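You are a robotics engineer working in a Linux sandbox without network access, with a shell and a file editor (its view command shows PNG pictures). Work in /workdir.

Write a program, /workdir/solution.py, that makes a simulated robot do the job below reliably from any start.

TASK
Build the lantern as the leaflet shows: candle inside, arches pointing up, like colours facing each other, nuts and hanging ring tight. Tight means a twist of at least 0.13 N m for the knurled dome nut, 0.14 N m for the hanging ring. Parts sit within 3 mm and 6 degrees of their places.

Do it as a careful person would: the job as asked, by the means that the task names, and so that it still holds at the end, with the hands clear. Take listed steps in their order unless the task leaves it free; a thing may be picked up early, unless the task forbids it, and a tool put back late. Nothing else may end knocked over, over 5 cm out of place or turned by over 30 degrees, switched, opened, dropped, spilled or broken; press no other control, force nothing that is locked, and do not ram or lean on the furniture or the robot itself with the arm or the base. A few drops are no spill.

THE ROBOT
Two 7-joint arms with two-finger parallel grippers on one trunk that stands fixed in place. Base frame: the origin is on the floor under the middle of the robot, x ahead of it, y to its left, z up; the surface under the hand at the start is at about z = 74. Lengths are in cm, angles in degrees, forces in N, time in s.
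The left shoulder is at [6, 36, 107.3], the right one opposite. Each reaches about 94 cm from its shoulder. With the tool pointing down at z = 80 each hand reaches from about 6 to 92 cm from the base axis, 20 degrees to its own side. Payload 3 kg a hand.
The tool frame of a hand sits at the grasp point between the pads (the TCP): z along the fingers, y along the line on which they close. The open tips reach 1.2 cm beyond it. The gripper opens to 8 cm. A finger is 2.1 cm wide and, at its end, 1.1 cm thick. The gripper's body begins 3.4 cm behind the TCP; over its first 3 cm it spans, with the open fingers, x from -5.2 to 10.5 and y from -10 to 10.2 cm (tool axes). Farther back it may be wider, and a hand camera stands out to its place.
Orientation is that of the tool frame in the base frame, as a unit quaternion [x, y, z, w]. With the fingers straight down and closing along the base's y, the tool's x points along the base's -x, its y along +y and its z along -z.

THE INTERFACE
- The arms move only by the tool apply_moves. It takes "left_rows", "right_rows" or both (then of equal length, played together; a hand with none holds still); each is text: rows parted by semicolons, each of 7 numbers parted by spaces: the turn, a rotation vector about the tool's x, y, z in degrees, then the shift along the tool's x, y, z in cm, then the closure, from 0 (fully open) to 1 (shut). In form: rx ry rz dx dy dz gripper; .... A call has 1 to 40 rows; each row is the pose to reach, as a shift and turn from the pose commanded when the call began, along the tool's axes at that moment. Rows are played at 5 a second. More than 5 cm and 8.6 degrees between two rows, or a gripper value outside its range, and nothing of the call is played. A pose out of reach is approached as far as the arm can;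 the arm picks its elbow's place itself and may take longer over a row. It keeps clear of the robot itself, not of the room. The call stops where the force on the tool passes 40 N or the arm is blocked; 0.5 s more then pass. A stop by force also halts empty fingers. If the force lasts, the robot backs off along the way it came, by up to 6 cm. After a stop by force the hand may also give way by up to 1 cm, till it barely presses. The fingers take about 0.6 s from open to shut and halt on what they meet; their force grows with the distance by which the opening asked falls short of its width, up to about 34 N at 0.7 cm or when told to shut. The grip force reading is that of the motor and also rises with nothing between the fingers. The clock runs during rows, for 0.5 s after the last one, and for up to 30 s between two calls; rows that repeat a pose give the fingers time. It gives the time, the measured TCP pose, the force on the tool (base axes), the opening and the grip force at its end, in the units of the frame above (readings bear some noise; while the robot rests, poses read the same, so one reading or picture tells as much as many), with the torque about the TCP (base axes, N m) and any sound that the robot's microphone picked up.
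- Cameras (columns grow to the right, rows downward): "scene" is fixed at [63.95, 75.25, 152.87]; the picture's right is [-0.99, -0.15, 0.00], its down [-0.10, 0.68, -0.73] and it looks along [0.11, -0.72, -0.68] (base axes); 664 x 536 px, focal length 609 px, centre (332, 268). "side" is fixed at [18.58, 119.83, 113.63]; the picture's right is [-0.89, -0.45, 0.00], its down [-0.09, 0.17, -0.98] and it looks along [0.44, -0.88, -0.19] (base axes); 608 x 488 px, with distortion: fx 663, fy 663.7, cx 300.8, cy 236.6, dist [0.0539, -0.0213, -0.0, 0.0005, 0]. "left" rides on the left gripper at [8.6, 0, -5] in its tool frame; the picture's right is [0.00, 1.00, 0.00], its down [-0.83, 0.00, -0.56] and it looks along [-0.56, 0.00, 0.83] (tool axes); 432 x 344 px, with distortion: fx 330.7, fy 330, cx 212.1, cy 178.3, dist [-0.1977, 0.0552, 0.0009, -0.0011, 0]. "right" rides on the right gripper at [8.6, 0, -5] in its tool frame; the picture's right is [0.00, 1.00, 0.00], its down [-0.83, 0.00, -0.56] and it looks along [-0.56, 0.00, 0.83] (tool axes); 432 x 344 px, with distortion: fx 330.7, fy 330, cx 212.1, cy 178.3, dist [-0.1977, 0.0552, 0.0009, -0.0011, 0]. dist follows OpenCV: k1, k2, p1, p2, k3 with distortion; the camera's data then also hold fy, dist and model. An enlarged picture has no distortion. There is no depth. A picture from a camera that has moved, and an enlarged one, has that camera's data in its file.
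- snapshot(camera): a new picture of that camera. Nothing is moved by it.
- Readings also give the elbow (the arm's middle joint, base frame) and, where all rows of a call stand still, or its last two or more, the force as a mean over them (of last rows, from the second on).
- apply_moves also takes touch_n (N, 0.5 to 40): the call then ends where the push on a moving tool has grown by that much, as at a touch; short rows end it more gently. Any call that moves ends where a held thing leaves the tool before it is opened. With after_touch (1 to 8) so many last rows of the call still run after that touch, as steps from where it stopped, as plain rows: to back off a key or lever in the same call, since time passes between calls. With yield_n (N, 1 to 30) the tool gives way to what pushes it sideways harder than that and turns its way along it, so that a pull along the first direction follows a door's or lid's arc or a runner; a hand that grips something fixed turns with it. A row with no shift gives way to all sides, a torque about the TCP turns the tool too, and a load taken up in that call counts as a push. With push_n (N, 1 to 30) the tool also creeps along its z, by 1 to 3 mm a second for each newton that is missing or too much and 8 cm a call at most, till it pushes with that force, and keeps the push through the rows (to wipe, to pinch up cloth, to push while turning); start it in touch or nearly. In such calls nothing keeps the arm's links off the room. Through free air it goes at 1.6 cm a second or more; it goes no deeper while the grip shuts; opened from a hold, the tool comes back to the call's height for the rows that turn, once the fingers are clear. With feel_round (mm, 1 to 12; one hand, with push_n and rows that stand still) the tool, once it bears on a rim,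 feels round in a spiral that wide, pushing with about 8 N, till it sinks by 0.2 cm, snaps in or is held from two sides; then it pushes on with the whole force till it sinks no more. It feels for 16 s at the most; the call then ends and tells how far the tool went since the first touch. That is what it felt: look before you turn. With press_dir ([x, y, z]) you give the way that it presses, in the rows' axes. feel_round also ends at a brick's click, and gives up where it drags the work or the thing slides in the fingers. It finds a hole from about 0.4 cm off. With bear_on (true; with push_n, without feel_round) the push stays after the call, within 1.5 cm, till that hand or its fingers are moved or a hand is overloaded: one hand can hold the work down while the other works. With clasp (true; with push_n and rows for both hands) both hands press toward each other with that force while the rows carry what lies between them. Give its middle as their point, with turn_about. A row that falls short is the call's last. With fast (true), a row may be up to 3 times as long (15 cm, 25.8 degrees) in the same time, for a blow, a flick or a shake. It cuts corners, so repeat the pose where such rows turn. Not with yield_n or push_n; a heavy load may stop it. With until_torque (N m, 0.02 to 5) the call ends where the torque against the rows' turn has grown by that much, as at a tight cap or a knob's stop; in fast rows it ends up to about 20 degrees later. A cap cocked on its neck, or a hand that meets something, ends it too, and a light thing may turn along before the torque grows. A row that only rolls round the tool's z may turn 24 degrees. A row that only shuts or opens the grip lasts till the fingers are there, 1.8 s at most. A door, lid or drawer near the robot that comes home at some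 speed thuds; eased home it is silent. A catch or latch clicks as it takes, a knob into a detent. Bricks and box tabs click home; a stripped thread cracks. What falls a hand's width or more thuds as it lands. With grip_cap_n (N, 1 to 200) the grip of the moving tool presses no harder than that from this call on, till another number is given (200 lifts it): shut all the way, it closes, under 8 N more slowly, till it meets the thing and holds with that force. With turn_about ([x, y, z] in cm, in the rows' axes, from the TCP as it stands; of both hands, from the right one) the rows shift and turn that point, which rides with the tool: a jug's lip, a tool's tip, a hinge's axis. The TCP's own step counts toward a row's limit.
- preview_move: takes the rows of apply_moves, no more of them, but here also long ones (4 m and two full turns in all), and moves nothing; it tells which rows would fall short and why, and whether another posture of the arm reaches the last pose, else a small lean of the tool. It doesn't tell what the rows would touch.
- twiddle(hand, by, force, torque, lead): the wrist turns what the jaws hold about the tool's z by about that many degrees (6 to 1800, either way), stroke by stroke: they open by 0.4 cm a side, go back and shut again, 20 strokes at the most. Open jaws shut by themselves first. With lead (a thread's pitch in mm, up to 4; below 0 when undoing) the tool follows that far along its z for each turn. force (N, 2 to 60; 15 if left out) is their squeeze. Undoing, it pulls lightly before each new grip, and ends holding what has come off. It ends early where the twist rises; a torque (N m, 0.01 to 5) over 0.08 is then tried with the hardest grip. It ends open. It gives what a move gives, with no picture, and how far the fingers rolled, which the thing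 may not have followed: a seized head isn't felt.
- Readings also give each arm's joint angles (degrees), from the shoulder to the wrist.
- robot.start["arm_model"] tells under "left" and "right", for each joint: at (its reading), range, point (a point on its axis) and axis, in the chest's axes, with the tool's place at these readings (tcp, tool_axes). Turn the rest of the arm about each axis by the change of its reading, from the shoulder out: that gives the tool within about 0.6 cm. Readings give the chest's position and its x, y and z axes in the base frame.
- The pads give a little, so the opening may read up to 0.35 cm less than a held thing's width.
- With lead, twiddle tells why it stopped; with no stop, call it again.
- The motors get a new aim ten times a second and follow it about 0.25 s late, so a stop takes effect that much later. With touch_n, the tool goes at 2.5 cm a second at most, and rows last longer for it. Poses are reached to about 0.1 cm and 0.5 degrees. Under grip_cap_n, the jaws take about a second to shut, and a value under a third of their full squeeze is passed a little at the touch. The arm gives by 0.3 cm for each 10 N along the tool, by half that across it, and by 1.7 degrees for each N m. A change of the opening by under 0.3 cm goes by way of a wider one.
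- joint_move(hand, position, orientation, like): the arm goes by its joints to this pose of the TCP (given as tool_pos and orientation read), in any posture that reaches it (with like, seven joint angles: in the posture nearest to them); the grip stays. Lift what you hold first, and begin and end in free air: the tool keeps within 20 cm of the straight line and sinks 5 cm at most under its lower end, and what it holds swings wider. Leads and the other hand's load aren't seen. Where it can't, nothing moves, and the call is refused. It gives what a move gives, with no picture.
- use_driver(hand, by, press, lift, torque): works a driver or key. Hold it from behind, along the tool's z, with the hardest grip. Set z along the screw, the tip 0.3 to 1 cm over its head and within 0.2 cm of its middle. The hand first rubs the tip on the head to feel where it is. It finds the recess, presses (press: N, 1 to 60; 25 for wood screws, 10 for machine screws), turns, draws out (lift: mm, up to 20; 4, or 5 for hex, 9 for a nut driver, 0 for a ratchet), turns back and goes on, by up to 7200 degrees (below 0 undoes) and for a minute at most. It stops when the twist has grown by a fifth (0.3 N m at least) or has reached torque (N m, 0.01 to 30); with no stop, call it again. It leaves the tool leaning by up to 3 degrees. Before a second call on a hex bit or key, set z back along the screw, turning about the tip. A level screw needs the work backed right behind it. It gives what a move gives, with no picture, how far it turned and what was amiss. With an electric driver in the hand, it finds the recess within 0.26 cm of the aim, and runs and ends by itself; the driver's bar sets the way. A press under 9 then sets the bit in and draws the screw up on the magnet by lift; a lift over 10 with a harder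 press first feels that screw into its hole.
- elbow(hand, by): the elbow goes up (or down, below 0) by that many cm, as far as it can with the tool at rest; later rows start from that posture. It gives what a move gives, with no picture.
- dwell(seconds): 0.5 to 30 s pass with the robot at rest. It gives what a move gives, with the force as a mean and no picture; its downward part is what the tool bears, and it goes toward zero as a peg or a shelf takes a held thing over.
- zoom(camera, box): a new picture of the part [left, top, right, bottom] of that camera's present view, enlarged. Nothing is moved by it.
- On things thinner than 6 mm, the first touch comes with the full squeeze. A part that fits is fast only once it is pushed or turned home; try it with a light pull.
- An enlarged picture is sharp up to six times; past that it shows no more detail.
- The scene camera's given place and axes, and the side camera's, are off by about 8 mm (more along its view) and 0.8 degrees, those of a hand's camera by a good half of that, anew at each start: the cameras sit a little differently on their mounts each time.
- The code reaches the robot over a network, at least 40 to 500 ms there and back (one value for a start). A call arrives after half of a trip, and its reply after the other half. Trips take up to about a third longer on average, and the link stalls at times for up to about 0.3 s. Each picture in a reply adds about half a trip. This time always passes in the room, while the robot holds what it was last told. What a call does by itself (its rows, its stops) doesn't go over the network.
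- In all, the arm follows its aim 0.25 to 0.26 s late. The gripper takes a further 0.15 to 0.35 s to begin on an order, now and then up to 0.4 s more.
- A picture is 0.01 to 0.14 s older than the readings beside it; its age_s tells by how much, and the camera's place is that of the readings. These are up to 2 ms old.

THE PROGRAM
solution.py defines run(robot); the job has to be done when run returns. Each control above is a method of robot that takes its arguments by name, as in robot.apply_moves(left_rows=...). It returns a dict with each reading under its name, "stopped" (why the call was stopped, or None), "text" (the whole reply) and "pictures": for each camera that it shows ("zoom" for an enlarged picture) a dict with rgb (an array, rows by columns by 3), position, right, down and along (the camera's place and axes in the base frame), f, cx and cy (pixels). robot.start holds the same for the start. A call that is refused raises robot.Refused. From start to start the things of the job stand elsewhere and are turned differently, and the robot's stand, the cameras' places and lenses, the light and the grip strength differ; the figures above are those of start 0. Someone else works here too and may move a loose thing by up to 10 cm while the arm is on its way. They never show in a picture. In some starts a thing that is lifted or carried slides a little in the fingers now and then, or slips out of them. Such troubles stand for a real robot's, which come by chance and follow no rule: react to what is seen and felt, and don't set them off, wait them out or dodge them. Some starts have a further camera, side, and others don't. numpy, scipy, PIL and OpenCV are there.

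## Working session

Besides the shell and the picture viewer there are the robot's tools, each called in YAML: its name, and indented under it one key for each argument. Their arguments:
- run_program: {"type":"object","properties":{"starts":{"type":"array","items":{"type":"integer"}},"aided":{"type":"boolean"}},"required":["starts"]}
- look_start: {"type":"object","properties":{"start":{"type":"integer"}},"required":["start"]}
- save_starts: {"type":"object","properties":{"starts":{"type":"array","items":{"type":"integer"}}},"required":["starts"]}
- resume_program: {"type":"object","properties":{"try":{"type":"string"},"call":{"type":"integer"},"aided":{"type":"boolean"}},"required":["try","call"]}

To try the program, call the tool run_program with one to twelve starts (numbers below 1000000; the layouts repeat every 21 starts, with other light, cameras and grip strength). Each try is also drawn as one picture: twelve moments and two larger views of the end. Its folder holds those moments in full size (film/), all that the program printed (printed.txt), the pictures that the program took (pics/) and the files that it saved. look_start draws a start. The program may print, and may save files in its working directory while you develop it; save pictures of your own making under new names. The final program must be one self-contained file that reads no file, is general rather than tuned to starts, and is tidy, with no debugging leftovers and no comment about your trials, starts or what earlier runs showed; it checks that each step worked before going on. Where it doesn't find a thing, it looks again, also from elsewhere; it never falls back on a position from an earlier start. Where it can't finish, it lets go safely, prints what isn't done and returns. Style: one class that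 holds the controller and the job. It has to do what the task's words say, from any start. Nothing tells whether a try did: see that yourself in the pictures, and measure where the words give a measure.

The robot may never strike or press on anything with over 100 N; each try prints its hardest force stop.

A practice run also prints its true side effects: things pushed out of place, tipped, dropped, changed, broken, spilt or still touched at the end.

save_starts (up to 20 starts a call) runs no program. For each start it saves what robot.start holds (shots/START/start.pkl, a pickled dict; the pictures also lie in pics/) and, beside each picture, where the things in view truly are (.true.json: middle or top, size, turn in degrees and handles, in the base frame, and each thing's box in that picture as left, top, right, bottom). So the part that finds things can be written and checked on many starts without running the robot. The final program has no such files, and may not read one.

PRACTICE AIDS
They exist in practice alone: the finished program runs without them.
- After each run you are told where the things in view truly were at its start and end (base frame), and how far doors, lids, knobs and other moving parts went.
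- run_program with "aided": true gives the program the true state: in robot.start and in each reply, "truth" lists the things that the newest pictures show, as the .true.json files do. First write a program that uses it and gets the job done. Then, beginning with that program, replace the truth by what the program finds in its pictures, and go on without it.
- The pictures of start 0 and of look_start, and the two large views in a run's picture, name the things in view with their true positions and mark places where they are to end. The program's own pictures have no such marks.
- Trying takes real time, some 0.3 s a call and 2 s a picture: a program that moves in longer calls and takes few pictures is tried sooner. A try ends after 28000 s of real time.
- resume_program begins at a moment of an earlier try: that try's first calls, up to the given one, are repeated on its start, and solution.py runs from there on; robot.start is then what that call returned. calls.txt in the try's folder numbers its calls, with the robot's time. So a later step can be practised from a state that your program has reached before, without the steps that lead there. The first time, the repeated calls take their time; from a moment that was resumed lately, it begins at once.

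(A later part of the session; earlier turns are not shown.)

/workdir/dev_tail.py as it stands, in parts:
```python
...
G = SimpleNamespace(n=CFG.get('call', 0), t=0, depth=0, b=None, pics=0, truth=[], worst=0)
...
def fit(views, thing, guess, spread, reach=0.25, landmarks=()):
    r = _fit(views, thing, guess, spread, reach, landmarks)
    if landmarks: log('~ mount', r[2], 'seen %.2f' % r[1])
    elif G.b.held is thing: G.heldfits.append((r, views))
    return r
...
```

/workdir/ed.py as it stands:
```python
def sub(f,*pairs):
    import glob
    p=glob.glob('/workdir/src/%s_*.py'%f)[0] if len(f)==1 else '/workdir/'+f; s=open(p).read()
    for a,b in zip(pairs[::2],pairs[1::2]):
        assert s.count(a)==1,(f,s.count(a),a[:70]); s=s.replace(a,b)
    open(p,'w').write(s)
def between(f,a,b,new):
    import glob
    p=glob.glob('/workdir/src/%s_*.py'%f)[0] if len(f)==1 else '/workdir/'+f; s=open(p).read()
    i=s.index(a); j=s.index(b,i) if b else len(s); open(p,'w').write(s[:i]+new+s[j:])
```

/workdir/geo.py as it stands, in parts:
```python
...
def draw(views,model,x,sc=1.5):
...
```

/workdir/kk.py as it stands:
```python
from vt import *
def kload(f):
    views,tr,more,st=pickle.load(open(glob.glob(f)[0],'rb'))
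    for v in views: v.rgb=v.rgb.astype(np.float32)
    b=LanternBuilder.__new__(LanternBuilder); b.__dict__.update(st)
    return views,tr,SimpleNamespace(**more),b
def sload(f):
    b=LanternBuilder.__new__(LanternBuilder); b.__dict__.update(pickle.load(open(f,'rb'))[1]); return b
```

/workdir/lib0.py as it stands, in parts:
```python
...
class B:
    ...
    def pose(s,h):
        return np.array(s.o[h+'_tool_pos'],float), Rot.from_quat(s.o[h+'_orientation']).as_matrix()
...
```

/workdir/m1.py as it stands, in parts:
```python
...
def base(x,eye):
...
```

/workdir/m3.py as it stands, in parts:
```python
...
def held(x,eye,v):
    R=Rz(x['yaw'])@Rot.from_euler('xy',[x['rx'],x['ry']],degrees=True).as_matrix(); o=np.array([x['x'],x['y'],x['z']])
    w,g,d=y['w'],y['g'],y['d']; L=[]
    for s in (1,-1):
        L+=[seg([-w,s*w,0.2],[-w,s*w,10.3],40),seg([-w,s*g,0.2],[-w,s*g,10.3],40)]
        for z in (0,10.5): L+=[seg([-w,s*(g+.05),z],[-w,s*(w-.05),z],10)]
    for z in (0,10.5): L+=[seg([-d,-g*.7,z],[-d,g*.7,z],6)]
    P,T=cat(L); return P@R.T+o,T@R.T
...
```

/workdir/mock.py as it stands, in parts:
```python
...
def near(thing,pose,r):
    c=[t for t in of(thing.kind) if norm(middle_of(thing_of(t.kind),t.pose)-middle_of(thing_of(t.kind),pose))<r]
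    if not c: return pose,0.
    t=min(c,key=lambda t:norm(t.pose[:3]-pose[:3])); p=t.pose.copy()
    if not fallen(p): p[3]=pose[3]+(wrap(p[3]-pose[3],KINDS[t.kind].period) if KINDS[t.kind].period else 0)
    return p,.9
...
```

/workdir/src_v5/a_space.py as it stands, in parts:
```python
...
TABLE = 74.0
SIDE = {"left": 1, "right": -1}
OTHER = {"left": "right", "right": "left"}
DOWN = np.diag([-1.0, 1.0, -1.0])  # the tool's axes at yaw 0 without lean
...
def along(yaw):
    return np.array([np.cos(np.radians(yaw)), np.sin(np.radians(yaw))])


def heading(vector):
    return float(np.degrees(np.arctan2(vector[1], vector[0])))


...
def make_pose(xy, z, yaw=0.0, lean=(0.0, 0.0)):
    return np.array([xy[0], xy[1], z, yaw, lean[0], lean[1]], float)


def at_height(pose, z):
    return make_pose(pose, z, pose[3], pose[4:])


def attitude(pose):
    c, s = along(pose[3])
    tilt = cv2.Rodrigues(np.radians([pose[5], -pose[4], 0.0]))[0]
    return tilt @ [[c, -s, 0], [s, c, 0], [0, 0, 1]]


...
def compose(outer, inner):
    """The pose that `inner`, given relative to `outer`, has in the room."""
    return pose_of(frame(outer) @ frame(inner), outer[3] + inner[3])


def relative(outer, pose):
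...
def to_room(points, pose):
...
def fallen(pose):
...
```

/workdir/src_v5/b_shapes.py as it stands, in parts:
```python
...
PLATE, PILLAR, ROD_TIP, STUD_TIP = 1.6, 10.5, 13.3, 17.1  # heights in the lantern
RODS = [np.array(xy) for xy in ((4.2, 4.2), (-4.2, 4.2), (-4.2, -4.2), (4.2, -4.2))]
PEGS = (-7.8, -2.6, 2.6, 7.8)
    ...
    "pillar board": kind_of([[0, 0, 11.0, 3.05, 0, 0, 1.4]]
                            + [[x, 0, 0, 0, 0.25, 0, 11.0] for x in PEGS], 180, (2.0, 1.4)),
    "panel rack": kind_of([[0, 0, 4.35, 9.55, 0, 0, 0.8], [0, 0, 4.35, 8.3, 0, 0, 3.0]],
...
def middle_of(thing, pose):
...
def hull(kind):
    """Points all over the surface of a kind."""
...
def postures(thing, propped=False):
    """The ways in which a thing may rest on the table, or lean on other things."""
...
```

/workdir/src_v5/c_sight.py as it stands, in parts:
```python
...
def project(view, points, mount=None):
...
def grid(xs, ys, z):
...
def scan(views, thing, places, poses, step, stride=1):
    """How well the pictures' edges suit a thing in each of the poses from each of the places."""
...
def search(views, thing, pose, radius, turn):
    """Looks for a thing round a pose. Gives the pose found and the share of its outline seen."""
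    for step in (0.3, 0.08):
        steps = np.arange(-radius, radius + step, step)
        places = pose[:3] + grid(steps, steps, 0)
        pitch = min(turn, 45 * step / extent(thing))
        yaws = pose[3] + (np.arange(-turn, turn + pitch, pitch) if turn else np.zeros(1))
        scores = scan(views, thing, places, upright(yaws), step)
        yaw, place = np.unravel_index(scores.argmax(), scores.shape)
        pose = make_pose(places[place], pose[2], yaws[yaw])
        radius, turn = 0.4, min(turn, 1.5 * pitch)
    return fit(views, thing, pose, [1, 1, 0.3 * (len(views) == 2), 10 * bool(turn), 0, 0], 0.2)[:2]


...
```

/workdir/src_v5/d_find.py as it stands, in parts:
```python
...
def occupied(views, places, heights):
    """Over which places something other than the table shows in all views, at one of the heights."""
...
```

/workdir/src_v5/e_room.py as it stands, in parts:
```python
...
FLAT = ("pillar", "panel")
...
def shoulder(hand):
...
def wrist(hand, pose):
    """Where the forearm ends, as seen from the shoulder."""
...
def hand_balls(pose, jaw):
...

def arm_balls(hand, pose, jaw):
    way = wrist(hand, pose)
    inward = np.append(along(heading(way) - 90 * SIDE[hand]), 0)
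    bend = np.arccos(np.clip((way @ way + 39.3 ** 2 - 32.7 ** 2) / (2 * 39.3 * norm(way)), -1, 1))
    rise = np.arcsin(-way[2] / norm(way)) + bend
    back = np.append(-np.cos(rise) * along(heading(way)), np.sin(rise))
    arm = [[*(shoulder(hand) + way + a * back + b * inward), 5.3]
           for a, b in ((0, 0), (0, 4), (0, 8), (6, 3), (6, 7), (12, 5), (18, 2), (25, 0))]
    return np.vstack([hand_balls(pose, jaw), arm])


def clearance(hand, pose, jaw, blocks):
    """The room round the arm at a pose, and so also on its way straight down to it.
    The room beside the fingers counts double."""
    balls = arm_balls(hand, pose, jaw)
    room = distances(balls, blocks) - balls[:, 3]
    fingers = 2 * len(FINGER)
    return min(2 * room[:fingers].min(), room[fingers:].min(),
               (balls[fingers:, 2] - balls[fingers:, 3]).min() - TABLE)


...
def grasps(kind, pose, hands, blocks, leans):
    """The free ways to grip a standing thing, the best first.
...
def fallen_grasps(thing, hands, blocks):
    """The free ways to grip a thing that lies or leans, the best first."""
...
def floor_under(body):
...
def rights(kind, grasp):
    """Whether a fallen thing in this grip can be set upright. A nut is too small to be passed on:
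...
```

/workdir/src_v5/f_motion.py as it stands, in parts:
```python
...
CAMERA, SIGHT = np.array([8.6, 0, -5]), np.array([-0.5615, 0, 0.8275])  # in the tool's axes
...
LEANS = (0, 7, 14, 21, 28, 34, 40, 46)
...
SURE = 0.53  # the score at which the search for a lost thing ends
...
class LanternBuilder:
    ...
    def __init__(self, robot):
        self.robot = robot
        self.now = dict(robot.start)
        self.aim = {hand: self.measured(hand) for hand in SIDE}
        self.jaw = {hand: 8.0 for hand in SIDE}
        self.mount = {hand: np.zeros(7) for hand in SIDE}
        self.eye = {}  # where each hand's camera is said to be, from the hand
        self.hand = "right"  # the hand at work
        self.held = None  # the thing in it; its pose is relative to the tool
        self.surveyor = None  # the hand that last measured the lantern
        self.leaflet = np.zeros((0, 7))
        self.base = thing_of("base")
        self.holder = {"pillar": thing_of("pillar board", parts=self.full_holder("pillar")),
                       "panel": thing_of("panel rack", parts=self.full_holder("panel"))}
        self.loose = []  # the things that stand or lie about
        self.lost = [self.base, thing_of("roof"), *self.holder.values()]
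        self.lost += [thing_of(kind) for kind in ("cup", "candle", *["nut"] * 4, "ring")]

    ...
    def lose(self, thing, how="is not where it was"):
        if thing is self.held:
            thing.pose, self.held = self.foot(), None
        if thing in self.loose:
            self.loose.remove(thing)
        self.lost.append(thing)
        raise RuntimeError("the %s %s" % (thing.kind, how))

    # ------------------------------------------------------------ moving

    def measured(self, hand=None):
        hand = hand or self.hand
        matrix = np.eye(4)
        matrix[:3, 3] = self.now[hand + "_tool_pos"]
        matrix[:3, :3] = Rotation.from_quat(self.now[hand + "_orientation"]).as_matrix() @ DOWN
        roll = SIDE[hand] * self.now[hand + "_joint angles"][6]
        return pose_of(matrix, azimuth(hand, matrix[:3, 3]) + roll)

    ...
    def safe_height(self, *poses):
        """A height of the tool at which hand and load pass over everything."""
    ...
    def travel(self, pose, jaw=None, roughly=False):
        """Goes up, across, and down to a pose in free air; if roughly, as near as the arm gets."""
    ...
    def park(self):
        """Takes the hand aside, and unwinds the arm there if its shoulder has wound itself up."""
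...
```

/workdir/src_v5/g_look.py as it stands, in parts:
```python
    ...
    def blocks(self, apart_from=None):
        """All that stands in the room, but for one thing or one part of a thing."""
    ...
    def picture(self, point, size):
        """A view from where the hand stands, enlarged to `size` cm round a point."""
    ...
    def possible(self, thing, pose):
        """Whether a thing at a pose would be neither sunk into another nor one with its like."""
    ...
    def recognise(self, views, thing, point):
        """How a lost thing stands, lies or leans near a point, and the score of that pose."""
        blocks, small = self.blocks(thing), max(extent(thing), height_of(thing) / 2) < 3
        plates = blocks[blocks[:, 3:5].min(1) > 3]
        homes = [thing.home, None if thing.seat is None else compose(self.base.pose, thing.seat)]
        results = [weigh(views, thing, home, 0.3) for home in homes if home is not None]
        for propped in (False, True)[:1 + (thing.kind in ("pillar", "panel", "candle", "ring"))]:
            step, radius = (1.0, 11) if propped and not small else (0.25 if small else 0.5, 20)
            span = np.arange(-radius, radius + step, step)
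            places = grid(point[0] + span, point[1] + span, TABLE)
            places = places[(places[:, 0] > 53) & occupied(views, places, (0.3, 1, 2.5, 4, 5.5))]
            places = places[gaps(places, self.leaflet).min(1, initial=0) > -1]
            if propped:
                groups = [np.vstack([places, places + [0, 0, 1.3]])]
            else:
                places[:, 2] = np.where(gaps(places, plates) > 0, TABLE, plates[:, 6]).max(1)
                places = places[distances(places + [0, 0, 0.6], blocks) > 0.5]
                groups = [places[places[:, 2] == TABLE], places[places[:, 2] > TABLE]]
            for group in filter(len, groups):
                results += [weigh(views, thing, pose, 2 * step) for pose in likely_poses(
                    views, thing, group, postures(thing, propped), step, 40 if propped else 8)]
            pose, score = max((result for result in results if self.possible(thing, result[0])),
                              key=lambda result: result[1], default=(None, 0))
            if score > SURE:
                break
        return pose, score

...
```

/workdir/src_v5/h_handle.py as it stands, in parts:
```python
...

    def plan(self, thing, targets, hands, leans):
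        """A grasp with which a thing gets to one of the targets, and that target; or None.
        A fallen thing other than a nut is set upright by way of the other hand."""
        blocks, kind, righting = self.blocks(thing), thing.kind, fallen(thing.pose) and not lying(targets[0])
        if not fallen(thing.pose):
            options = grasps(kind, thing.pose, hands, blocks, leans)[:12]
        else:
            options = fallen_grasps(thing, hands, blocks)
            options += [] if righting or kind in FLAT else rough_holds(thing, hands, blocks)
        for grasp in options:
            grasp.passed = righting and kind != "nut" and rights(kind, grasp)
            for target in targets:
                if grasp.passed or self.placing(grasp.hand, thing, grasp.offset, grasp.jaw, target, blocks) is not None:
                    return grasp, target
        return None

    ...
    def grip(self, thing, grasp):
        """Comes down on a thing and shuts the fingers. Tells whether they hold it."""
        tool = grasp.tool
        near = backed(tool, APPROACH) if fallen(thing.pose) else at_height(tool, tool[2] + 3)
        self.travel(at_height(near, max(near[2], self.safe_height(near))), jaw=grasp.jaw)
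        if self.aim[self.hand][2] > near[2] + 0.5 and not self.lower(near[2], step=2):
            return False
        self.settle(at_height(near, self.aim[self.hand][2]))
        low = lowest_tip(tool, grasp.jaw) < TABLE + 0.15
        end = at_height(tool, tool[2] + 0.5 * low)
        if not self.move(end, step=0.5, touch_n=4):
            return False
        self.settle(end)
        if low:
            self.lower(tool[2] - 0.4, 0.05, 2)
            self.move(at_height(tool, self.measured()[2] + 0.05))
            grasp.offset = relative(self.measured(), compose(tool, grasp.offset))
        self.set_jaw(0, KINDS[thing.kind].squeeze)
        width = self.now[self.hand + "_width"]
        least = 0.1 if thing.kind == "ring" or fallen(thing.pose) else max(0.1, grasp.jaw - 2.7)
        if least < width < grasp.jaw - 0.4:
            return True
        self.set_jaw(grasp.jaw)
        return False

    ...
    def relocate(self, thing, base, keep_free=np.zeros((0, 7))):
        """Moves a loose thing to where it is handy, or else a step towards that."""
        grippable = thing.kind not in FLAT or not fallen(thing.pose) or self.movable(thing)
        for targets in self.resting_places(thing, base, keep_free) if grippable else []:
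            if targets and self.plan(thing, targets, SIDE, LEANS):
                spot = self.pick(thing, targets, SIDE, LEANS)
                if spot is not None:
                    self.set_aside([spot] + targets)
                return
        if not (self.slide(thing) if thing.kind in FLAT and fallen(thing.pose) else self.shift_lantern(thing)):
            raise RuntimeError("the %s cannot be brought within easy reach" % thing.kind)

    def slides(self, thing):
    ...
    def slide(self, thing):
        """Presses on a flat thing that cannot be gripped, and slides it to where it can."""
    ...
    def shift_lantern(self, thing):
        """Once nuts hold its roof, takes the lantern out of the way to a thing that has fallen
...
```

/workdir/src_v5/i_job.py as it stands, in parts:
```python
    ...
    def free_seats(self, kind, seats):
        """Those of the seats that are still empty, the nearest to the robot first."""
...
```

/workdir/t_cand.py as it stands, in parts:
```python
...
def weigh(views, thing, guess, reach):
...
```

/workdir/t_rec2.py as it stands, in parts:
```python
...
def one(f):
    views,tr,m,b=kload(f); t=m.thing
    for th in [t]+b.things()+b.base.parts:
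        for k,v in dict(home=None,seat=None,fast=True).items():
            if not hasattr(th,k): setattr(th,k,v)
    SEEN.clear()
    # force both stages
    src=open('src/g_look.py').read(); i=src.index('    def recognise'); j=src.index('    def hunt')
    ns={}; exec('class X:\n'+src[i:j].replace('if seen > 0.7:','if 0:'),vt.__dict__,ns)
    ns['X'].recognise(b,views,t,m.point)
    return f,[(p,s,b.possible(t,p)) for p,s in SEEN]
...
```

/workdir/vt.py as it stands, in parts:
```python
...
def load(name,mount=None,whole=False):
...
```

```bash
cd /workdir; export OMP_NUM_THREADS=1; python3 t36.py; cat x_elbow.py; cat runs/031_start12/printed.txt; head -c 1500 runs/030_start12/calls.txt; grep -n "gripped\|!!" runs/030_start12/log.txt | head -30
```

```text
[array([65.81, -0.15, 87.3 ]), array([59.33, -5.5 , 87.3 ]), array([ 64.68, -11.98,  87.3 ]), array([71.16, -6.63, 87.3 ])]
start tcp [89.27  7.85 80.4 ] elbow [ 34.81  20.76 105.21] wrist [70.54 10.44 92.6 ] axis6 [ 0.11  0.99 -0.05] axis5 [-0.88  0.12  0.47] model wrist [71.21 13.13 92.69]
[[71.2, 13.1, 92.7], [69.9, 9.4, 92.7], [68.6, 5.6, 92.7], [65.0, 12.1, 94.9], [63.7, 8.4, 94.9], [59.1, 12.1, 97.2], [54.8, 16.8, 99.5], [49.4, 20.8, 102.1]] [ 7.06  6.17  2.87  9.01  6.18 11.65 18.07 23.96]
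at grasp [ 5.38  5.13  1.29  7.63  4.38 10.01 16.58 22.17]
 rod in forearm axes [array([  0.4, -10.8,   6.8])]
 panel corners [[73.1, 23.9, 85.2], [79.2, 19.8, 85.2]] [[-4.2, 14.0, 5.4], [-9.9, 10.6, 2.5]]
 panel corners [[75.8, 27.9, 85.2], [81.9, 23.8, 85.2]] [[-6.1, 18.2, 4.2], [-11.8, 14.8, 1.3]]
down tcp [89.9   7.73 80.18] elbow [ 35.83  22.88 105.04] wrist [71.12 11.77 91.89] axis6 [0.23 0.97 0.03] axis5 [-0.84  0.18  0.51] model wrist [71.56 13.12 92.  ]
[[71.6, 13.1, 92.0], [70.2, 9.3, 92.0], [68.9, 5.6, 92.0], [65.3, 12.1, 94.1], [64.0, 8.4, 94.1], [59.3, 12.1, 96.2], [55.0, 16.8, 98.4], [49.5, 20.8, 100.8]] [ 6.51  5.98  2.55  8.57  5.59 11.01 17.43 23.14]
at grasp [ 5.03  5.16  1.28  7.39  4.01  9.56 16.11 21.46]
 rod in forearm axes [array([ -0. , -12.9,   4.9])]
 panel corners [[73.1, 23.9, 85.2], [79.2, 19.8, 85.2]] [[-2.9, 12.1, 6.5], [-8.7, 9.4, 2.9]]
 panel corners [[75.8, 27.9, 85.2], [81.9, 23.8, 85.2]] [[-4.5, 16.5, 5.7], [-10.3, 13.9, 2.1]]
near tcp [89.14  7.71 79.89] elbow [ 36.6   24.58 106.98] wrist [71.19 13.15 92.32] axis6 [0.38 0.91 0.15] axis5 [-0.79  0.24  0.56] model wrist [71.12 12.95 92.26]
[[71.1, 13.0, 92.3], [69.8, 9.2, 92.3], [68.5, 5.4, 92.3], [64.9, 12.0, 94.5], [63.6, 8.2, 94.5], [59.0, 11.9, 96.8], [54.7, 16.6, 99.1], [49.3, 20.7, 101.7]] [ 6.97  5.8   2.44  8.66  5.81 11.35 17.8  23.79]
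at grasp [ 5.61  4.95  1.13  7.52  4.32  9.99 16.57 22.31]
 rod in forearm axes [array([ -1.7, -14.9,   2.3])]
 panel corners [[73.1, 23.9, 85.2], [79.2, 19.8, 85.2]] [[-2.9, 9.5, 8.4], [-8.7, 8.1, 4.2]]
 panel corners [[75.8, 27.9, 85.2], [81.9, 23.8, 85.2]] [[-4.1, 14.2, 8.4], [-9.9, 12.7, 4.2]]

def test(b):
    b.hand = 'left'; b.aim['left'] = b.measured(); b.jaw['left'] = 4.8
    def show(tag):
        print(tag, b.measured(), b.now['left_joint angles'], b.now['left_elbow'], b.now['text'][-200:].replace('\n', '|') if tag != 'start' else '')
        b.robot.snapshot(camera='scene')
    show('start'); pose = b.measured()
    pickle.dump(b.robot.start.get('arm_model'), open('arm.pkl', 'wb'))
    b.now.update(b.robot.elbow(hand='left', by=30)); show('up')
    b.move(at_height(pose, 77.3), step=.5, touch_n=4); show('down')
    b.rise()
    b.now.update(b.robot.elbow(hand='left', by=30)); show('up again')
    b.park(); show('parked')
    b.now.update(b.robot.elbow(hand='left', by=30)); show('parked up')
    b.travel(make_pose((60.1, -10.3), 98, 0)); show('across')
    b.now.update(b.robot.elbow(hand='left', by=30)); show('across up')
    b.travel(at_height(pose, 90)); show('over')
    b.move(at_height(pose, 80), step=.5, touch_n=4); show('near')
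    b.rise(); b.park()
start [ 89.31   7.92  80.39 -10.2   33.69  -5.93] [36.6, 81.9, -36.8, 45.7, 45.2, 27.9, -4.8] [34.66, 20.86, 105.04] 
up [ 89.25   7.98  80.36 -10.08  33.71  -5.78] [30.1, 77.5, -21.5, 48.1, 22.8, 23.7, 2.9] [35.49, 22.46, 106.47] joint angles: [0.5, -18.6, -7.8, 137.3, -2.6, 60.8, -5.9]|right_elbow: [3.79, -37.01, 139.72]|chest position: [0.0, 0.02, 107.29]|chest axes: [[1.0, 0.0, 0.0], [0.0, 1.0, -0.0001], [0.0, 0.0001, 1.0]]
down [89.91  7.71 80.17 -9.64 34.96 -6.69] [29.0, 80.3, -21.2, 43.5, 22.6, 23.7, 4.1] [35.94, 22.94, 105.03] 0.0, 1.0]]|hardest press of base, trunk or arm so far: 45 N|stops so far: 1|stopped in row 7 (left hand): the arm was blocked (forearm on something outside); the commanded pose is now the measured one
up again [89.92  7.58 90.82 -9.64 34.85 -6.68] [27.9, 64.5, -15.3, 55.5, 12.0, 26.3, 6.7] [35.18, 23.23, 113.68] lbow: [3.79, -37.01, 139.72]|chest position: [0.0, 0.02, 107.29]|chest axes: [[1.0, 0.0, 0.0], [0.0, 1.0, -0.0001], [0.0, 0.0001, 1.0]]|hardest press of base, trunk or arm so far: 45 N|stops so far: 1
parked [ 50.08  42.17 108.11  -0.23  -0.23   0.  ] [18.3, -19.8, -24.5, 136.3, -9.1, 62.4, -0.8] [3.54, 40.42, 139.36] ut the tool's z of: [250.0, -120.0]|chest position: [0.0, 0.01, 107.29]|chest axes: [[1.0, 0.0, 0.0], [0.0, 1.0, 0.0], [0.0, 0.0, 1.0]]|hardest press of base, trunk or arm so far: 45 N|stops so far: 1
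parked up [ 50.09  42.17 108.11  -0.23  -0.23   0.  ] [18.3, -19.8, -24.5, 136.3, -9.1, 62.4, -0.8] [3.54, 40.42, 139.36] right_elbow: [3.79, -37.01, 139.72]|chest position: [0.0, 0.01, 107.29]|chest axes: [[1.0, 0.0, 0.0], [0.0, 1.0, 0.0], [0.0, 0.0, 1.0]]|hardest press of base, trunk or arm so far: 45 N|stops so far: 1
across [ 59.92 -10.44  97.89   0.    -0.23   0.11] [42.8, 34.1, -2.7, 83.2, 1.8, 63.0, 39.7] [24.49, 19.77, 128.97] out the tool's z of: [270.0, -90.0]|chest position: [0.0, 0.01, 107.29]|chest axes: [[1.0, 0.0, 0.0], [0.0, 1.0, 0.0], [0.0, 0.0, 1.0]]|hardest press of base, trunk or arm so far: 45 N|stops so far: 1
across up [ 59.92 -10.43  97.89  -0.11  -0.23   0.11] [42.8, 34.1, -2.7, 83.2, 1.8, 63.0, 39.7] [24.08, 19.57, 128.82] right_elbow: [3.79, -37.01, 139.72]|chest position: [0.0, 0.01, 107.29]|chest axes: [[1.0, 0.0, 0.0], [0.0, 1.0, 0.0], [0.0, 0.0, 1.0]]|hardest press of base, trunk or arm so far: 45 N|stops so far: 1
over [ 89.17   7.78  89.83 -10.44  33.47  -5.75] [22.3, 62.5, -5.4, 58.2, -3.5, 26.0, 13.5] [35.97, 24.74, 114.52] ut the tool's z of: [240.0, -120.0]|chest position: [0.0, 0.01, 107.29]|chest axes: [[1.0, 0.0, 0.0], [0.0, 1.0, 0.0], [0.0, 0.0, 1.0]]|hardest press of base, trunk or arm so far: 45 N|stops so far: 1
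near [ 89.15   7.75  79.86 -10.43  33.44  -5.74] [21.9, 76.0, -5.7, 48.2, -3.4, 22.6, 14.6] [36.99, 24.53, 106.8] ut the tool's z of: [240.0, -120.0]|chest position: [0.0, 0.01, 107.29]|chest axes: [[1.0, 0.0, 0.0], [0.0, 1.0, 0.0], [0.0, 0.0, 1.0]]|hardest press of base, trunk or arm so far: 45 N|stops so far: 1
1 2.1 s apply_moves
2 6.7 s apply_moves
3 9.2 s apply_moves
4 9.3 s zoom
5 13.2 s apply_moves
6 13.3 s zoom
7 16.9 s apply_moves
8 17.1 s zoom
9 20.5 s apply_moves
10 20.6 s zoom
11 24.4 s apply_moves
12 24.5 s zoom
13 29.3 s apply_moves
14 33.9 s apply_moves
15 36.4 s apply_moves
16 36.5 s zoom
17 40.0 s apply_moves
18 40.1 s zoom
19 43.6 s apply_moves
20 43.7 s zoom
21 47.2 s apply_moves
22 47.4 s zoom
23 50.8 s apply_moves
24 51.0 s zoom
25 77.2 s apply_moves
26 77.3 s zoom
27 80.6 s apply_moves
28 80.8 s zoom
29 85.0 s apply_moves
30 90.1 s apply_moves
31 91.2 s apply_moves
32 92.2 s apply_moves
33 93.3 s apply_moves
34 94.3 s apply_moves
35 95.3 s apply_moves
36 97.2 s apply_moves
37 98.2 s apply_moves
38 99.2 s apply_moves
39 100.3 s apply_moves
40 101.3 s apply_moves
41 102.4 s apply_moves
42 103.8 s apply_moves
43 105.2 s apply_moves
44 106.8 s apply_moves
45 112.3 s apply_moves
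46 112.5 s zoom
47 116.6 s apply_moves
48 116.7 s zoom
49 120.8 s apply_moves
50 120.9 s zoom
51 149.7 s apply_moves
52 152.0 s apply_moves
53 152.1 s zoom
54 155.4 s apply_moves
55 155.5 s zoom
56 159.2 s apply_moves
57 164.4 s apply_moves
58 165.4 s apply_moves
59 166.5 s apply_moves
60 167.5 s apply_moves
61 168.5 s apply_moves
62 169.6 s apply_moves
63 171.4 s apply_moves
64 172.6 s apply_moves
65 173.6 s apply_moves
66 174.6 s apply_moves
67 175.6 s apply_moves
68 176.7 s apply_moves
69 178.3 s apply_moves
70 180.0 s apply_moves
71 182.5 s apply_moves
72 188.6 s apply_moves
73 191.9 s app12:  43  105       gripped False [ 73.14 -14.98  75.64  15.05  13.44   3.51] w 3.4 0.1 offset [ -0.4    0.    -1.59 -15.   -14.     0.  ]
13:  44  107      !! pick the nut was not gripped
22:  69  178       gripped True [58.14 -2.61 75.38 74.89  0.07 -0.09] w 1.65 31.7 offset [  0.    -0.    -1.45 -75.    -0.    -0.  ]
31:  88  221       gripped True [58.66 -7.65 75.45 74.89 -0.14  0.18] w 1.67 31.5 offset [ -0.     0.    -1.45 -75.    -0.    -0.  ]
40: 104  263       gripped True [69.28 -7.83 75.49 45.12  4.71  4.81] w 1.67 30.9 offset [-0.19  0.   -1.53 45.   -7.   -0.  ]
48: 128  307      gripped True [70.56  1.   85.28 76.68  0.02  0.16] w 0.42 30.8 offset [  0.   -0.  -11.3 -45.   -0.   -0. ]
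53: 145  344       gripped True [61.85 14.55 76.63 90.08  0.24  0.08] w 4.0 12.0 offset [  0.     0.    -2.65 -90.    -0.    -0.  ]
66: 174  398        gripped True [76.02 14.17 79.05 44.9   5.14  4.98] w 2.57 14.2 offset [ -0.61   0.    -4.96 -45.    -7.    -0.  ]
76: 197  443       gripped True [77.03 11.92 78.97 56.82 -0.05  0.1 ] w 2.6 14.8 offset [  0.   0.  -5. -60.  -0.  -0.]
90: 224  497      gripped False [89.71  7.45 79.67 -9.77 35.08 -6.86] w 4.82 0.1 offset [ -1.79   0.    -2.65 110.   -34.    -0.  ]
92: 225  498     !! pick the ring was not gripped
113: 243  550      gripped False [89.57  7.58 79.41 -9.75 34.35 -6.9 ] w 4.79 0.0 offset [ -1.79   0.    -2.65 110.   -34.     0.  ]
115: 244  551     !! pick the ring was not gripped
132: 258  598      gripped False [89.77  7.44 79.62 -9.51 34.59 -6.85] w 4.8 0.1 offset [ -1.79  -0.    -2.65 110.   -34.    -0.  ]
134: 259  600     !! pick the ring was not gripped
155: 277  653      gripped False [ 89.73   7.57  79.62 -10.49  35.    -7.19] w 4.8 0.1 offset [ -1.79  -0.    -2.65 110.   -34.    -0.  ]
157: 278  654     !! pick the ring was not gripped
178: 296  702      gripped False [ 89.66   7.75  79.5  -10.    34.89  -7.14] w 4.78 0.1 offset [ -1.79   0.    -2.65 110.   -34.    -0.  ]
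180: 297  704     !! pick the ring was not gripped
202: 316  759      gripped False [89.72  7.49 79.53 -9.75 34.59 -6.69] w 4.79 0.1 offset [ -1.79  -0.    -2.65 110.   -34.    -0.  ]
204: 317  760     !! pick the ring was not gripped
225: 335  808      gripped False [ 89.72   7.5   79.41 -10.37  34.76  -7.48] w 4.78 0.1 offset [ -1.79   0.    -2.65 110.   -34.     0.  ]
227: 336  810     !! pick the ring was not gripped
249: 355  867      gripped False [89.66  7.46 79.4  -9.87 34.36 -6.7 ] w 4.78 0.0 offset [ -1.79  -0.    -2.65 110.   -34.     0.  ]
251: 356  868     !! pick the ring was not gripped
272: 374  918      gripped False [89.64  7.65 79.25 -9.62 34.13 -6.61] w 4.8 0.1 offset [ -1.79  -0.    -2.65 110.   -34.    -0.  ]
274: 375  919     !! pick the ring was not gripped
294: 392  968      gripped False [ 89.67   7.46  79.35 -10.6   34.41  -7.28] w 4.81 0.1 offset [ -1.79   0.    -2.65 110.   -34.     0.  ]
296: 393  970     !! pick the ring was not gripped
```

```bash
cd /workdir; export OMP_NUM_THREADS=1; cat vt.py; cat > t38.py <<'E'
from kk import *
views,tr,m,b=kload('runs/030_start19/k0414_huntpillar.pkl')
h=b.holder['pillar']; print(h.pose,[p.pose for p in h.parts],[t for t in tr if 'grooved' in t['name'] or 'board' in t['name']])
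ims=[]
for v in views:
    c=project(v,h.pose[:3]+[0,0,3]); im=v.rgb.astype(np.uint8); x0,y0=int(c[0]-150),int(c[1]-150); x0=max(0,x0); y0=max(0,y0)
    im=cv2.resize(im[y0:y0+300,x0:x0+300],None,fx=2,fy=2,interpolation=cv2.INTER_CUBIC)
    for x in PEGS:
        for z in (1.4,2.4,3.4,4.4,5.4):
            p=(project(v,to_room(np.array([x,0,z]),h.pose))-[x0,y0])*2+.5; cv2.circle(im,(int(p[0]),int(p[1])),1,(255,0,255),-1)
    o=np.zeros((600,600,3),np.uint8); o[:im.shape[0],:im.shape[1]]=im; ims.append(o)
cv2.imwrite('v/a.png',np.hstack(ims)[:,:,::-1])
E
python3 t38.py
```

```text
import json,glob,sys,pickle,time
exec(''.join(open(f).read() for f in sorted(glob.glob('src/*.py'))))
np.set_printoptions(precision=2,suppress=True,linewidth=170)
def load(name,mount=None,whole=False):
    j=json.load(open(name+'.json'))
    return SimpleNamespace(rgb=cv2.imread(name+'.png')[:,:,::-1].astype(np.float32),eye=np.array(j['position']),axes=Rotation.from_matrix(np.array([j['right'],j['down'],j['along']]).T).as_matrix(),f=j['f'],centre=np.array([j['cx'],j['cy']]),mount=np.array(j.get('mount',np.zeros(7))) if mount is None else mount,j=j,fields={},whole=whole,up=np.array([0,0,1]),others=[])
def truth(n):
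    seen={}
    for f in glob.glob('shots/%d/pics/*.true.json'%n):
        j=json.load(open(f)); j=j if isinstance(j,list) else j.get('things',j)
        for t in j: seen[(t['name'],tuple(t['centre']))]=t
    return list(seen.values())
def draw(view,things,sc=1.0):
    im=cv2.resize(view.rgb[:,:,::-1].astype(np.uint8),None,fx=sc,fy=sc,interpolation=cv2.INTER_CUBIC)
    for t in things:
        for p in (project(view,placed(seen_outline(view,t,t.pose),t.pose)[:,0])+.5)*sc-.5:
            if abs(p).max()<1e4: cv2.circle(im,(int(round(p[0])),int(round(p[1]))),1 if sc>1.2 else 0,(255,0,255),-1)
    return im
[ 81.89 -19.51  74.    75.02   0.     0.  ] [] [{'name': 'grooved pillar', 'centre': [61.3, -4.0, 80.8], 'size': [1.8, 1.8, 10.5], 'yaw': -89.0, 'tilt': 0, 'foot_top_z': [75.6, 86.1]}, {'name': 'grooved pillar', 'centre': [80.4, -17.6, 81.3], 'size': [1.8, 1.8, 10.5], 'yaw': -118.0, 'tilt': 27, 'foot_top_z': [76.0, 86.5]}, {'name': 'grooved pillar', 'centre': [69.7, -3.7, 80.8], 'size': [1.8, 1.8, 10.5], 'yaw': -88.0, 'tilt': 0, 'foot_top_z': [75.6, 86.1]}, {'name': 'grooved pillar', 'centre': [61.5, -12.4, 80.8], 'size': [1.8, 1.8, 10.5], 'yaw': -88.0, 'tilt': 0, 'foot_top_z': [75.6, 86.1]}]
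```

View /workdir/v/a.png

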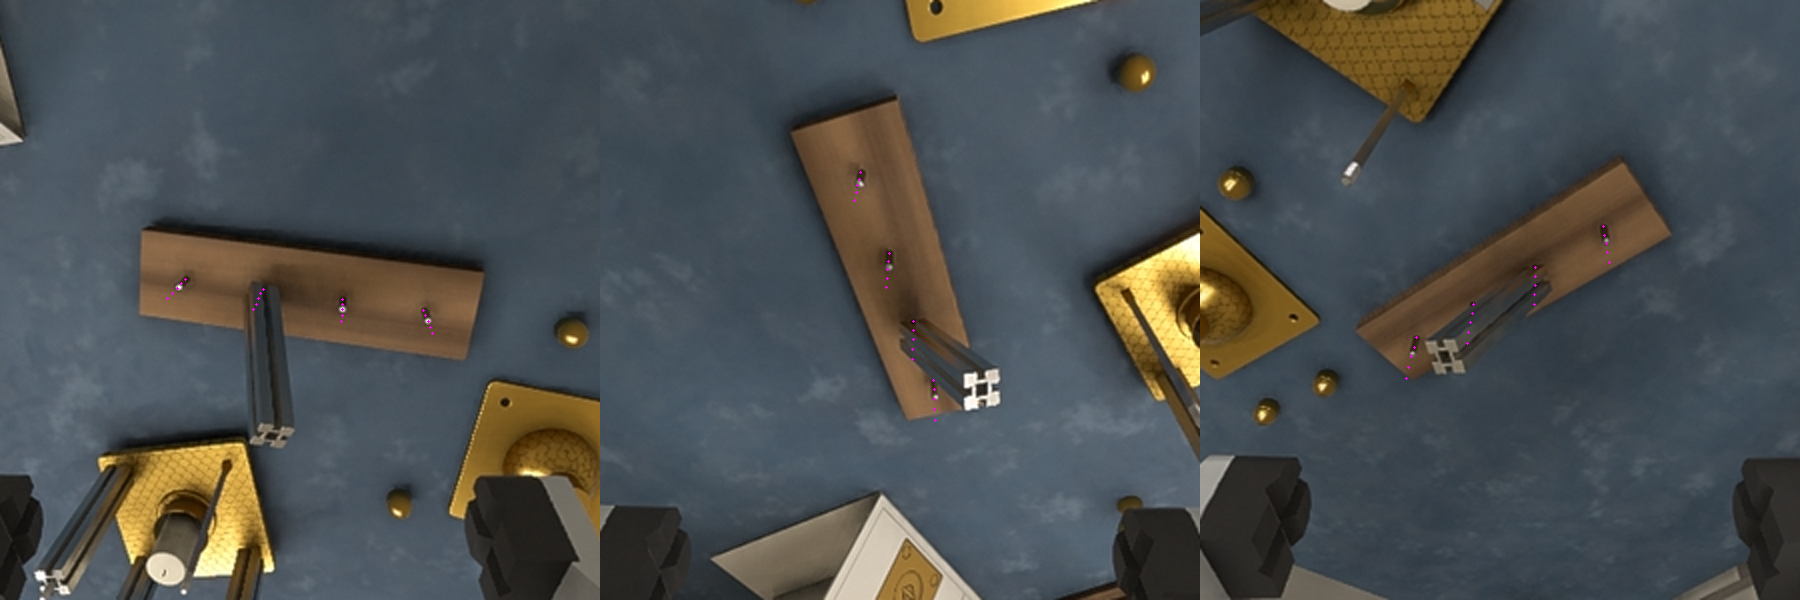

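```bash
cd /workdir; python3 t_cand2.py | tail -n +62; diff -rq src src_v5
```

```text
028_start16/k0202_huntring.pkl ring
    good seen 0.77 scan [0.36 0.63 0.15 0.3 ] z1.7 lean  29
    bad  seen 0.62 scan [0.74 0.7  0.81 0.72] z1.1 lean 101
028_start16/k0230_huntnut.pkl nut
    good seen 0.69 scan [0.57 0.53 0.58 0.61] z-0.1 lean   0
    bad  seen 0.56 scan [0.27 0.35 0.36 0.13] z2.5 lean  88
028_start17/k0047_huntcup.pkl cup
    good seen 0.85 scan [0.71 0.73 0.68 0.71] z0.0 lean   0
    bad  seen 0.82 scan [ 0.57  0.84  0.04 -0.01] z4.8 lean  89
028_start17/k0075_huntcup.pkl cup
    good seen 0.85 scan [0.71 0.7  0.73 0.7 ] z0.0 lean   0
    bad  seen 0.70 scan [0.54 0.79 0.12 0.09] z4.9 lean  90
028_start18/k0051_huntpillar.pkl pillar
    good seen 0.84 scan [0.58 0.66 0.6  0.49] z0.0 lean   0
    bad  seen 0.49 scan [0.35 0.4  0.2  0.44] z0.8 lean  97
028_start19/k0050_huntpanel.pkl panel
    good seen 0.85 scan [0.75 0.66 0.68 0.9 ] z0.6 lean  84
    bad  seen 0.69 scan [0.24 0.28 0.15 0.29] z1.6 lean  91
028_start19/k0098_huntpanel.pkl panel
    good seen 0.82 scan [0.7  0.77 0.61 0.71] z1.4 lean  90
    bad  seen 0.66 scan [0.31 0.32 0.31 0.31] z2.1 lean  93
028_start19/k0113_huntpanel.pkl panel
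    good seen 0.90 scan [0.76 0.75 0.72 0.81] z0.2 lean  90
    bad  seen 0.49 scan [0.4  0.53 0.38 0.2 ] z3.6 lean 112
028_start19/k0151_huntpanel.pkl panel
    good seen 0.88 scan [0.79 0.79 0.73 0.84] z0.9 lean  77
    bad  seen 0.76 scan [0.29 0.24 0.29 0.35] z1.5 lean  90
028_start19/k0184_huntpanel.pkl panel
    good seen 0.83 scan [0.79 0.77 0.76 0.84] z0.2 lean  90
    bad  seen 0.72 scan [0.33 0.38 0.32 0.28] z1.8 lean  92
028_start3/k0048_huntnut.pkl nut
    good seen 0.80 scan [0.63 0.65 0.59 0.66] z-0.0 lean   0
    bad  seen 0.69 scan [0.28 0.4  0.3  0.11] z2.6 lean  88
028_start3/k0099_huntcup.pkl cup
    good seen 0.88 scan [0.74 0.73 0.71 0.77] z-0.0 lean   0
    bad  seen 0.72 scan [0.3  0.44 0.26 0.21] z3.8 lean 177
028_start3/k0148_huntnut.pkl nut
    good seen 0.79 scan [0.65 0.65 0.66 0.65] z-0.0 lean   0
    bad  seen 0.60 scan [0.32 0.45 0.25 0.22] z2.1 lean  90
029_start15/k0155_huntcandle.pkl candle
    good seen 0.87 scan [0.76 0.72 0.83 0.71] z0.0 lean   0
    bad  seen 0.64 scan [0.45 0.37 0.64 0.3 ] z1.4 lean  88
029_start15/k0450_huntpillar.pkl pillar
    good seen 0.83 scan [0.52 0.54 0.52 0.5 ] z0.9 lean  90
    bad  seen 0.49 scan [0.28 0.32 0.31 0.21] z2.1 lean  90
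029_start15/k0515_huntpillar.pkl pillar
    good seen 0.88 scan [0.47 0.51 0.52 0.37] z1.4 lean   0
    bad  seen 0.54 scan [0.32 0.3  0.26 0.42] z1.3 lean  90
029_start15/k0542_huntpillar.pkl pillar
    good seen 0.78 scan [0.37 0.45 0.38 0.28] z1.5 lean   0
    bad  seen 0.45 scan [0.25 0.21 0.12 0.38] z1.0 lean  95
```

```bash
cd /workdir; pkill -f t_cand.py; export OMP_NUM_THREADS=1; cat > e36.py <<'E'
from ed import *
sub('b','[[x, 0, 0, 0, 0.25, 0, 11.0] for x in PEGS]','[[x, 0, 0, 0, 0.25, 0, 3.5] for x in PEGS]')
sub('c','''    """Looks for a thing round a pose. Gives the pose found and the share of its outline seen."""
    for step''','''    """Looks for a thing round a pose. Gives the pose found and the share of its outline seen."""
    spread = [1, 1, 0.3 * (len(views) == 2), 10 * bool(turn), 0, 0]
    unmoved = fit(views, thing, pose, spread, 0.2)[:2]
    for step''',
'''    return fit(views, thing, pose, [1, 1, 0.3 * (len(views) == 2), 10 * bool(turn), 0, 0], 0.2)[:2]
''','''    return max(unmoved, fit(views, thing, pose, spread, 0.2)[:2], key=lambda result: result[1])
''')
between('e','def arm_balls','def clearance','''def arm_balls(hand, pose, jaw):
    """Hand and forearm, with the elbow up. The wrist has a lobe along its bending axis."""
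    way = wrist(hand, pose)
    bend = np.arccos(np.clip((way @ way + 39.3 ** 2 - 32.7 ** 2) / (2 * 39.3 * norm(way)), -1, 1))
    back, forearm = (np.append(-np.cos(rise) * along(heading(way)), np.sin(rise))
                     for rise in np.arcsin(-way[2] / norm(way)) + bend + np.array([0, 0.2]))
    inward = SIDE[hand] * np.cross(attitude(pose)[:, 2], forearm)
    arm = [[*(shoulder(hand) + way + a * back + b * inward / norm(inward)), radius]
           for a, b, radius in ((0, 0, 5.5), (0, 4, 5.8), (0, 8.3, 6.6), (6, 3, 5.3), (6, 7, 5.8),
                                (12, 5, 5.3), (18, 2, 5.3), (25, 0, 5.3))]
    return np.vstack([hand_balls(pose, jaw), arm])


''')
sub('g','''        results = [weigh(views, thing, home, 0.3) for home in homes if home is not None]
''','''        results = [weigh(views, thing, home, 0.3) for home in homes if home is not None]

        def credit(pose, score):
            """The pattern on the plates, or what has misled before, may look like a fallen thing."""
            aloft = floor_under(to_room(hull(thing.kind), pose)) > TABLE + 0.5
            again = norm(middle_of(thing, pose) - middle_of(thing, thing.pose)) < 1.5
            return pose, score - 0.06 * fallen(pose) * sum((aloft, again))

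''','''            pose, score = max((result for result in results if self.possible(thing, result[0])),
                              key=lambda result: result[1], default=(None, 0))
            if score > SURE:
''','''            pose, score = max((credit(*result) for result in results if self.possible(thing, result[0])),
                              key=lambda result: result[1], default=(None, 0))
            if score > SURE + 0.09:
''')
sub('h','''        if not (self.slide(thing) if thing.kind in FLAT and fallen(thing.pose) else self.shift_lantern(thing)):
            raise RuntimeError("the %s cannot be brought within easy reach" % thing.kind)
''','''        if not (self.slide(thing) if thing.kind in FLAT and fallen(thing.pose) else self.shift_lantern(thing)):
            self.doubt(thing, "cannot be brought within easy reach")
''','''            if thing in self.loose:
                self.lose(thing, "was not gripped")
            raise RuntimeError("the %s was not gripped" % thing.kind)
''','''            self.spoilt.append(grasp)
            self.doubt(thing, "was not gripped")
''','''            options = grasps(kind, thing.pose, hands, blocks, leans)[:12]
''','''            options = sorted(grasps(kind, thing.pose, hands, blocks, leans), key=self.failures)[:12]
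''','''        for grasp in options:
            grasp.passed''','''        for grasp in sorted(options, key=self.failures):
            grasp.passed''','''    def plan(self, thing''','''    def failures(self, grasp):
        """How often a grasp much like this one has failed."""
        return sum(other.hand == grasp.hand and (abs(other.tool - grasp.tool) < (2, 2, 2, 25, 10, 10)).all()
                   for other in self.spoilt)

    def plan(self, thing''','''        self.travel(at_height(near, max(near[2], self.safe_height(near))), jaw=grasp.jaw)
''','''        above = at_height(near, max(near[2], self.safe_height(near)))
        self.travel(above, jaw=grasp.jaw)
        if norm(tool[4:]) > 15 and abs(self.now[self.hand + "_joint angles"][2]) > 15:
            self.park()  # brings the elbow back up, so that the forearm takes the room planned for it
            self.travel(above, jaw=grasp.jaw)
''')
sub('f','''        self.loose = []  # the things that stand or lie about
''','''        self.loose = []  # the things that stand or lie about
        self.spoilt = []  # the grasps that have failed
''','''    # ------------------------------------------------------------ moving
''','''    def doubt(self, thing, how):
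        """Ends a step such that the thing is looked at anew, unless it is in its rack."""
        if thing in self.loose:
            self.lose(thing, how)
        raise RuntimeError("the %s %s" % (thing.kind, how))

    # ------------------------------------------------------------ moving
''')
open('src/g_look.py','a').write('''
    def show_held(self):
        """Has the other hand's camera measure the held thing from the side, which tells best how far
        along the fingers' width it was gripped."""
        hand, thing, side = self.hand, self.held, SIDE[self.hand]
        self.travel(make_pose((58, 10 * side), TABLE + 32))
        foot = self.foot()
        point, pose = middle_of(thing, foot), make_pose((0, 0), 0, 90 * side, (0, 40 * side))
        pose[:3] = point - attitude(pose) @ DOWN @ (CAMERA + 30 * SIGHT)
        self.hand, self.held = OTHER[hand], None
        try:
            self.travel(pose, jaw=8)
            view = self.picture(point, 18)
            self.park()
        finally:
            self.hand, self.held = hand, thing
        view.whole = True
        shifts = [np.array([x, 0, z, 0, 0, 0]) for x in np.arange(-2.4, 2.5, 0.3) for z in (0, -0.5)]
        pose, seen, _ = max((fit([view], thing, foot + shift, [0.5, 0.01, 0.5, 0, 3, 0]) for shift in shifts),
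                            key=lambda result: result[1])
        if seen > 0.55 and norm(pose[:2] - foot[:2]) > 0.15:
            thing.pose = relative(self.measured(), pose)
''')
sub('i','''        self.surveyor = None
        while''','''        if self.held and self.held.kind in FLAT and norm(self.held.pose[4:]) < 54:
            self.show_held()
        self.surveyor = None
        while''')
E
python3 e36.py; cat > t39.py <<'E'
from kk import *
pose=np.array([89.15,7.75,79.86,-10.43,33.44,-5.74]); B=arm_balls('left',pose,4.8)[-8:]; print((B[2,:3]-B[0,:3])/8.3,'true -[0.38 0.91 0.15]')
pose=make_pose((60,-10),85); 
for h in SIDE: B=arm_balls(h,pose,4.8)[-8:]; print(h,(B[2,:3]-B[0,:3])/8.3)
views,tr,m,b=kload('runs/030_start19/k0414_huntpillar.pkl'); b.spoilt=[]; b.held=None
t=m.thing; t.pose=t.home+[0,0,8,0,0,0]
t0=time.time(); pose,s=b.recognise(views,t,m.point); print(pose,s,middle_of(t,pose),time.time()-t0)
t.pose=pose; b.loose.append(t)
gs=fallen_grasps(t,SIDE,b.blocks(t)); print(len(gs))
for g in gs[:8]: print(g.hand,g.tool,g.offset,rights('pillar',g))
targets=[compose(b.base.pose,s) for s in b.free_seats("pillar", [make_pose(rod, PLATE) for rod in RODS])]
p=b.plan(t,targets,SIDE,LEANS); print(p)
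E
python3 t39.py
```

```text
[-0.45 -0.87 -0.2 ] true -[0.38 0.91 0.15]
left [-0.65 -0.76  0.  ]
right [-0.43  0.9   0.  ]
[ 71.44 -12.97  76.4   75.95  90.97   2.58] 0.49579292905885125 [ 66.2  -13.12  76.31] 27.541625261306763
0
None
```

```bash
cd /workdir; export OMP_NUM_THREADS=1; cat > t39.py <<'E'
from kk import *
for k in ('0414',):
  print(sorted(glob.glob('runs/030_start19/k*')))
  views,tr,m,b=kload('runs/030_start19/k0414_huntpillar.pkl'); b.spoilt=[]; b.held=None
  t=m.thing; print(m.point,t.home,t.pose)
  mid=np.array([80.4,-17.6,81.3]); res=[]
  for turn in range(0,360,20):
    for roll in (0,30,60):
        p=make_pose((0,0),0,roll,27*along(turn)); p[:3]=mid-middle_of(t,p); res.append(weigh(views,t,p,.5))
  res.sort(key=lambda r:-r[1])
  for r in res[:4]: print(r,middle_of(t,r[0]),b.possible(t,r[0]))
  t.pose=res[0][0]
  cv2.imwrite('v/a.png',np.hstack([draw(v,[t]) for v in views]))
  pickle.dump(t.pose,open('v/tilt.pkl','wb'))
  span=np.arange(-11,12,1.); places=grid(m.point[0]+span,m.point[1]+span,TABLE); occ=occupied(views, places, (0.3, 1, 2.5, 4, 5.5)); print(occ.sum(),occ[norm(places[:,:2]-mid[:2],axis=1)<1.1])
  P=postures(t,True); places=places[occ]; G=np.vstack([places,places+[0,0,1.3]])
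  sc=scan(views,t,G,P,1.0,4); print(sc.shape,np.sort(sc.max(1))[::-1][[0,5,10,20,40,80]])
  ends=np.array([[to_room(np.array([[0,0,0],[0,0,10.5]]),p+np.r_[g,0,0,0]) for g in G[norm(G[:,:2]-mid[:2],axis=1)<2]] for p in P]); d=norm(ends-to_room(np.array([[0,0,0],[0,0,10.5]]),t.pose),axis=3).max(2)
  s=sc[:,norm(G[:,:2]-mid[:2],axis=1)<2]; i=np.argsort(d.ravel())[:12]; print(d.ravel()[i],s.ravel()[i])
E
python3 t39.py
```

```text
['runs/030_start19/k0130_heldcup.pkl', 'runs/030_start19/k0414_huntpillar.pkl']
[ 82.52 -17.1   76.  ] [ 82.53 -17.02  75.4   74.92   0.     0.  ] [ 82.52 -17.1   88.89  74.79  -0.02   0.01]
(array([ 82.63, -16.97,  76.58,  59.16,  26.02,   6.82]), np.float64(0.7464311647085333)) [ 80.33 -17.57  81.27] True
(array([ 82.62, -17.14,  76.53,  29.49,  25.97,   3.56]), np.float64(0.40481106071371065)) [ 80.32 -17.45  81.24] True
(array([ 82.79, -16.96,  76.45,  34.9 ,  26.51,   7.45]), np.float64(0.3862403676503956)) [ 80.45 -17.61  81.11] True
(array([ 82.72, -17.55,  76.53,  58.29,  26.78,   0.44]), np.float64(0.3811324246124873)) [ 80.36 -17.59  81.22] True
179 [ True  True  True  True]
(238, 358) [0.37 0.31 0.28 0.25 0.22 0.18]
[1.28 1.34 1.45 1.46 1.48 1.49 1.5  1.51 1.52 1.54 1.55 1.58] [0.15 0.17 0.17 0.08 0.17 0.16 0.13 0.11 0.1  0.12 0.11 0.14]
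```

```bash
cd /workdir; export OMP_NUM_THREADS=1; cat > t40.py <<'E'
from kk import *
views,tr,m,b=kload('runs/030_start19/k0414_huntpillar.pkl'); b.spoilt=[]; b.held=None
t=m.thing; true=pickle.load(open('v/tilt.pkl','rb')); print(to_room(hull('pillar'),true)[:,2].min())
E2=np.array([[0,0,0],[0,0,10.5]])
for blurstep in (1.0,.7,.5,.3,.15):
    out=[]
    for err in (0,.2,.4,.6):
        rng=np.random.default_rng(0); s=[]
        for k in range(12):
            p=true+np.r_[rng.normal(0,err/1.4,3),rng.uniform(-22,22)*(err>0),rng.normal(0,err*5,2)]
            p[:3]+=middle_of(t,true)+ (p[:3]-true[:3])-middle_of(t,p)
            s.append(scan(views,t,p[None,:3],p[None]*[0,0,0,1,1,1],blurstep).item())
        out.append(np.mean(s))
    span=np.arange(-11,12,1.); places=grid(m.point[0]+span,m.point[1]+span,TABLE); places=places[occupied(views, places, (0.3, 1, 2.5, 4, 5.5))]
    G=np.vstack([places,places+[0,0,1.2],places+[0,0,2.2]]); t0=time.time()
    sc=scan(views,t,G,postures(t,True),blurstep,4)
    print(blurstep,np.round(out,2),np.sort(sc.ravel())[::-1][[0,10,100,1000,5000]],time.time()-t0)
E
python3 t40.py
```

```text
76.09792077962823
1.0 [0.22 0.2  0.18 0.16] [0.37 0.31 0.24 0.18 0.12] 1.1182212829589844
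0.7 [0.26 0.23 0.2  0.17] [0.33 0.29 0.23 0.16 0.11] 1.0905022621154785
0.5 [0.32 0.25 0.2  0.17] [0.32 0.27 0.22 0.15 0.11] 1.0530812740325928
0.3 [0.4  0.24 0.18 0.15] [0.27 0.25 0.19 0.13 0.09] 1.0353126525878906
0.15 [0.58 0.22 0.17 0.14] [0.23 0.19 0.14 0.1  0.07] 1.0076699256896973
```

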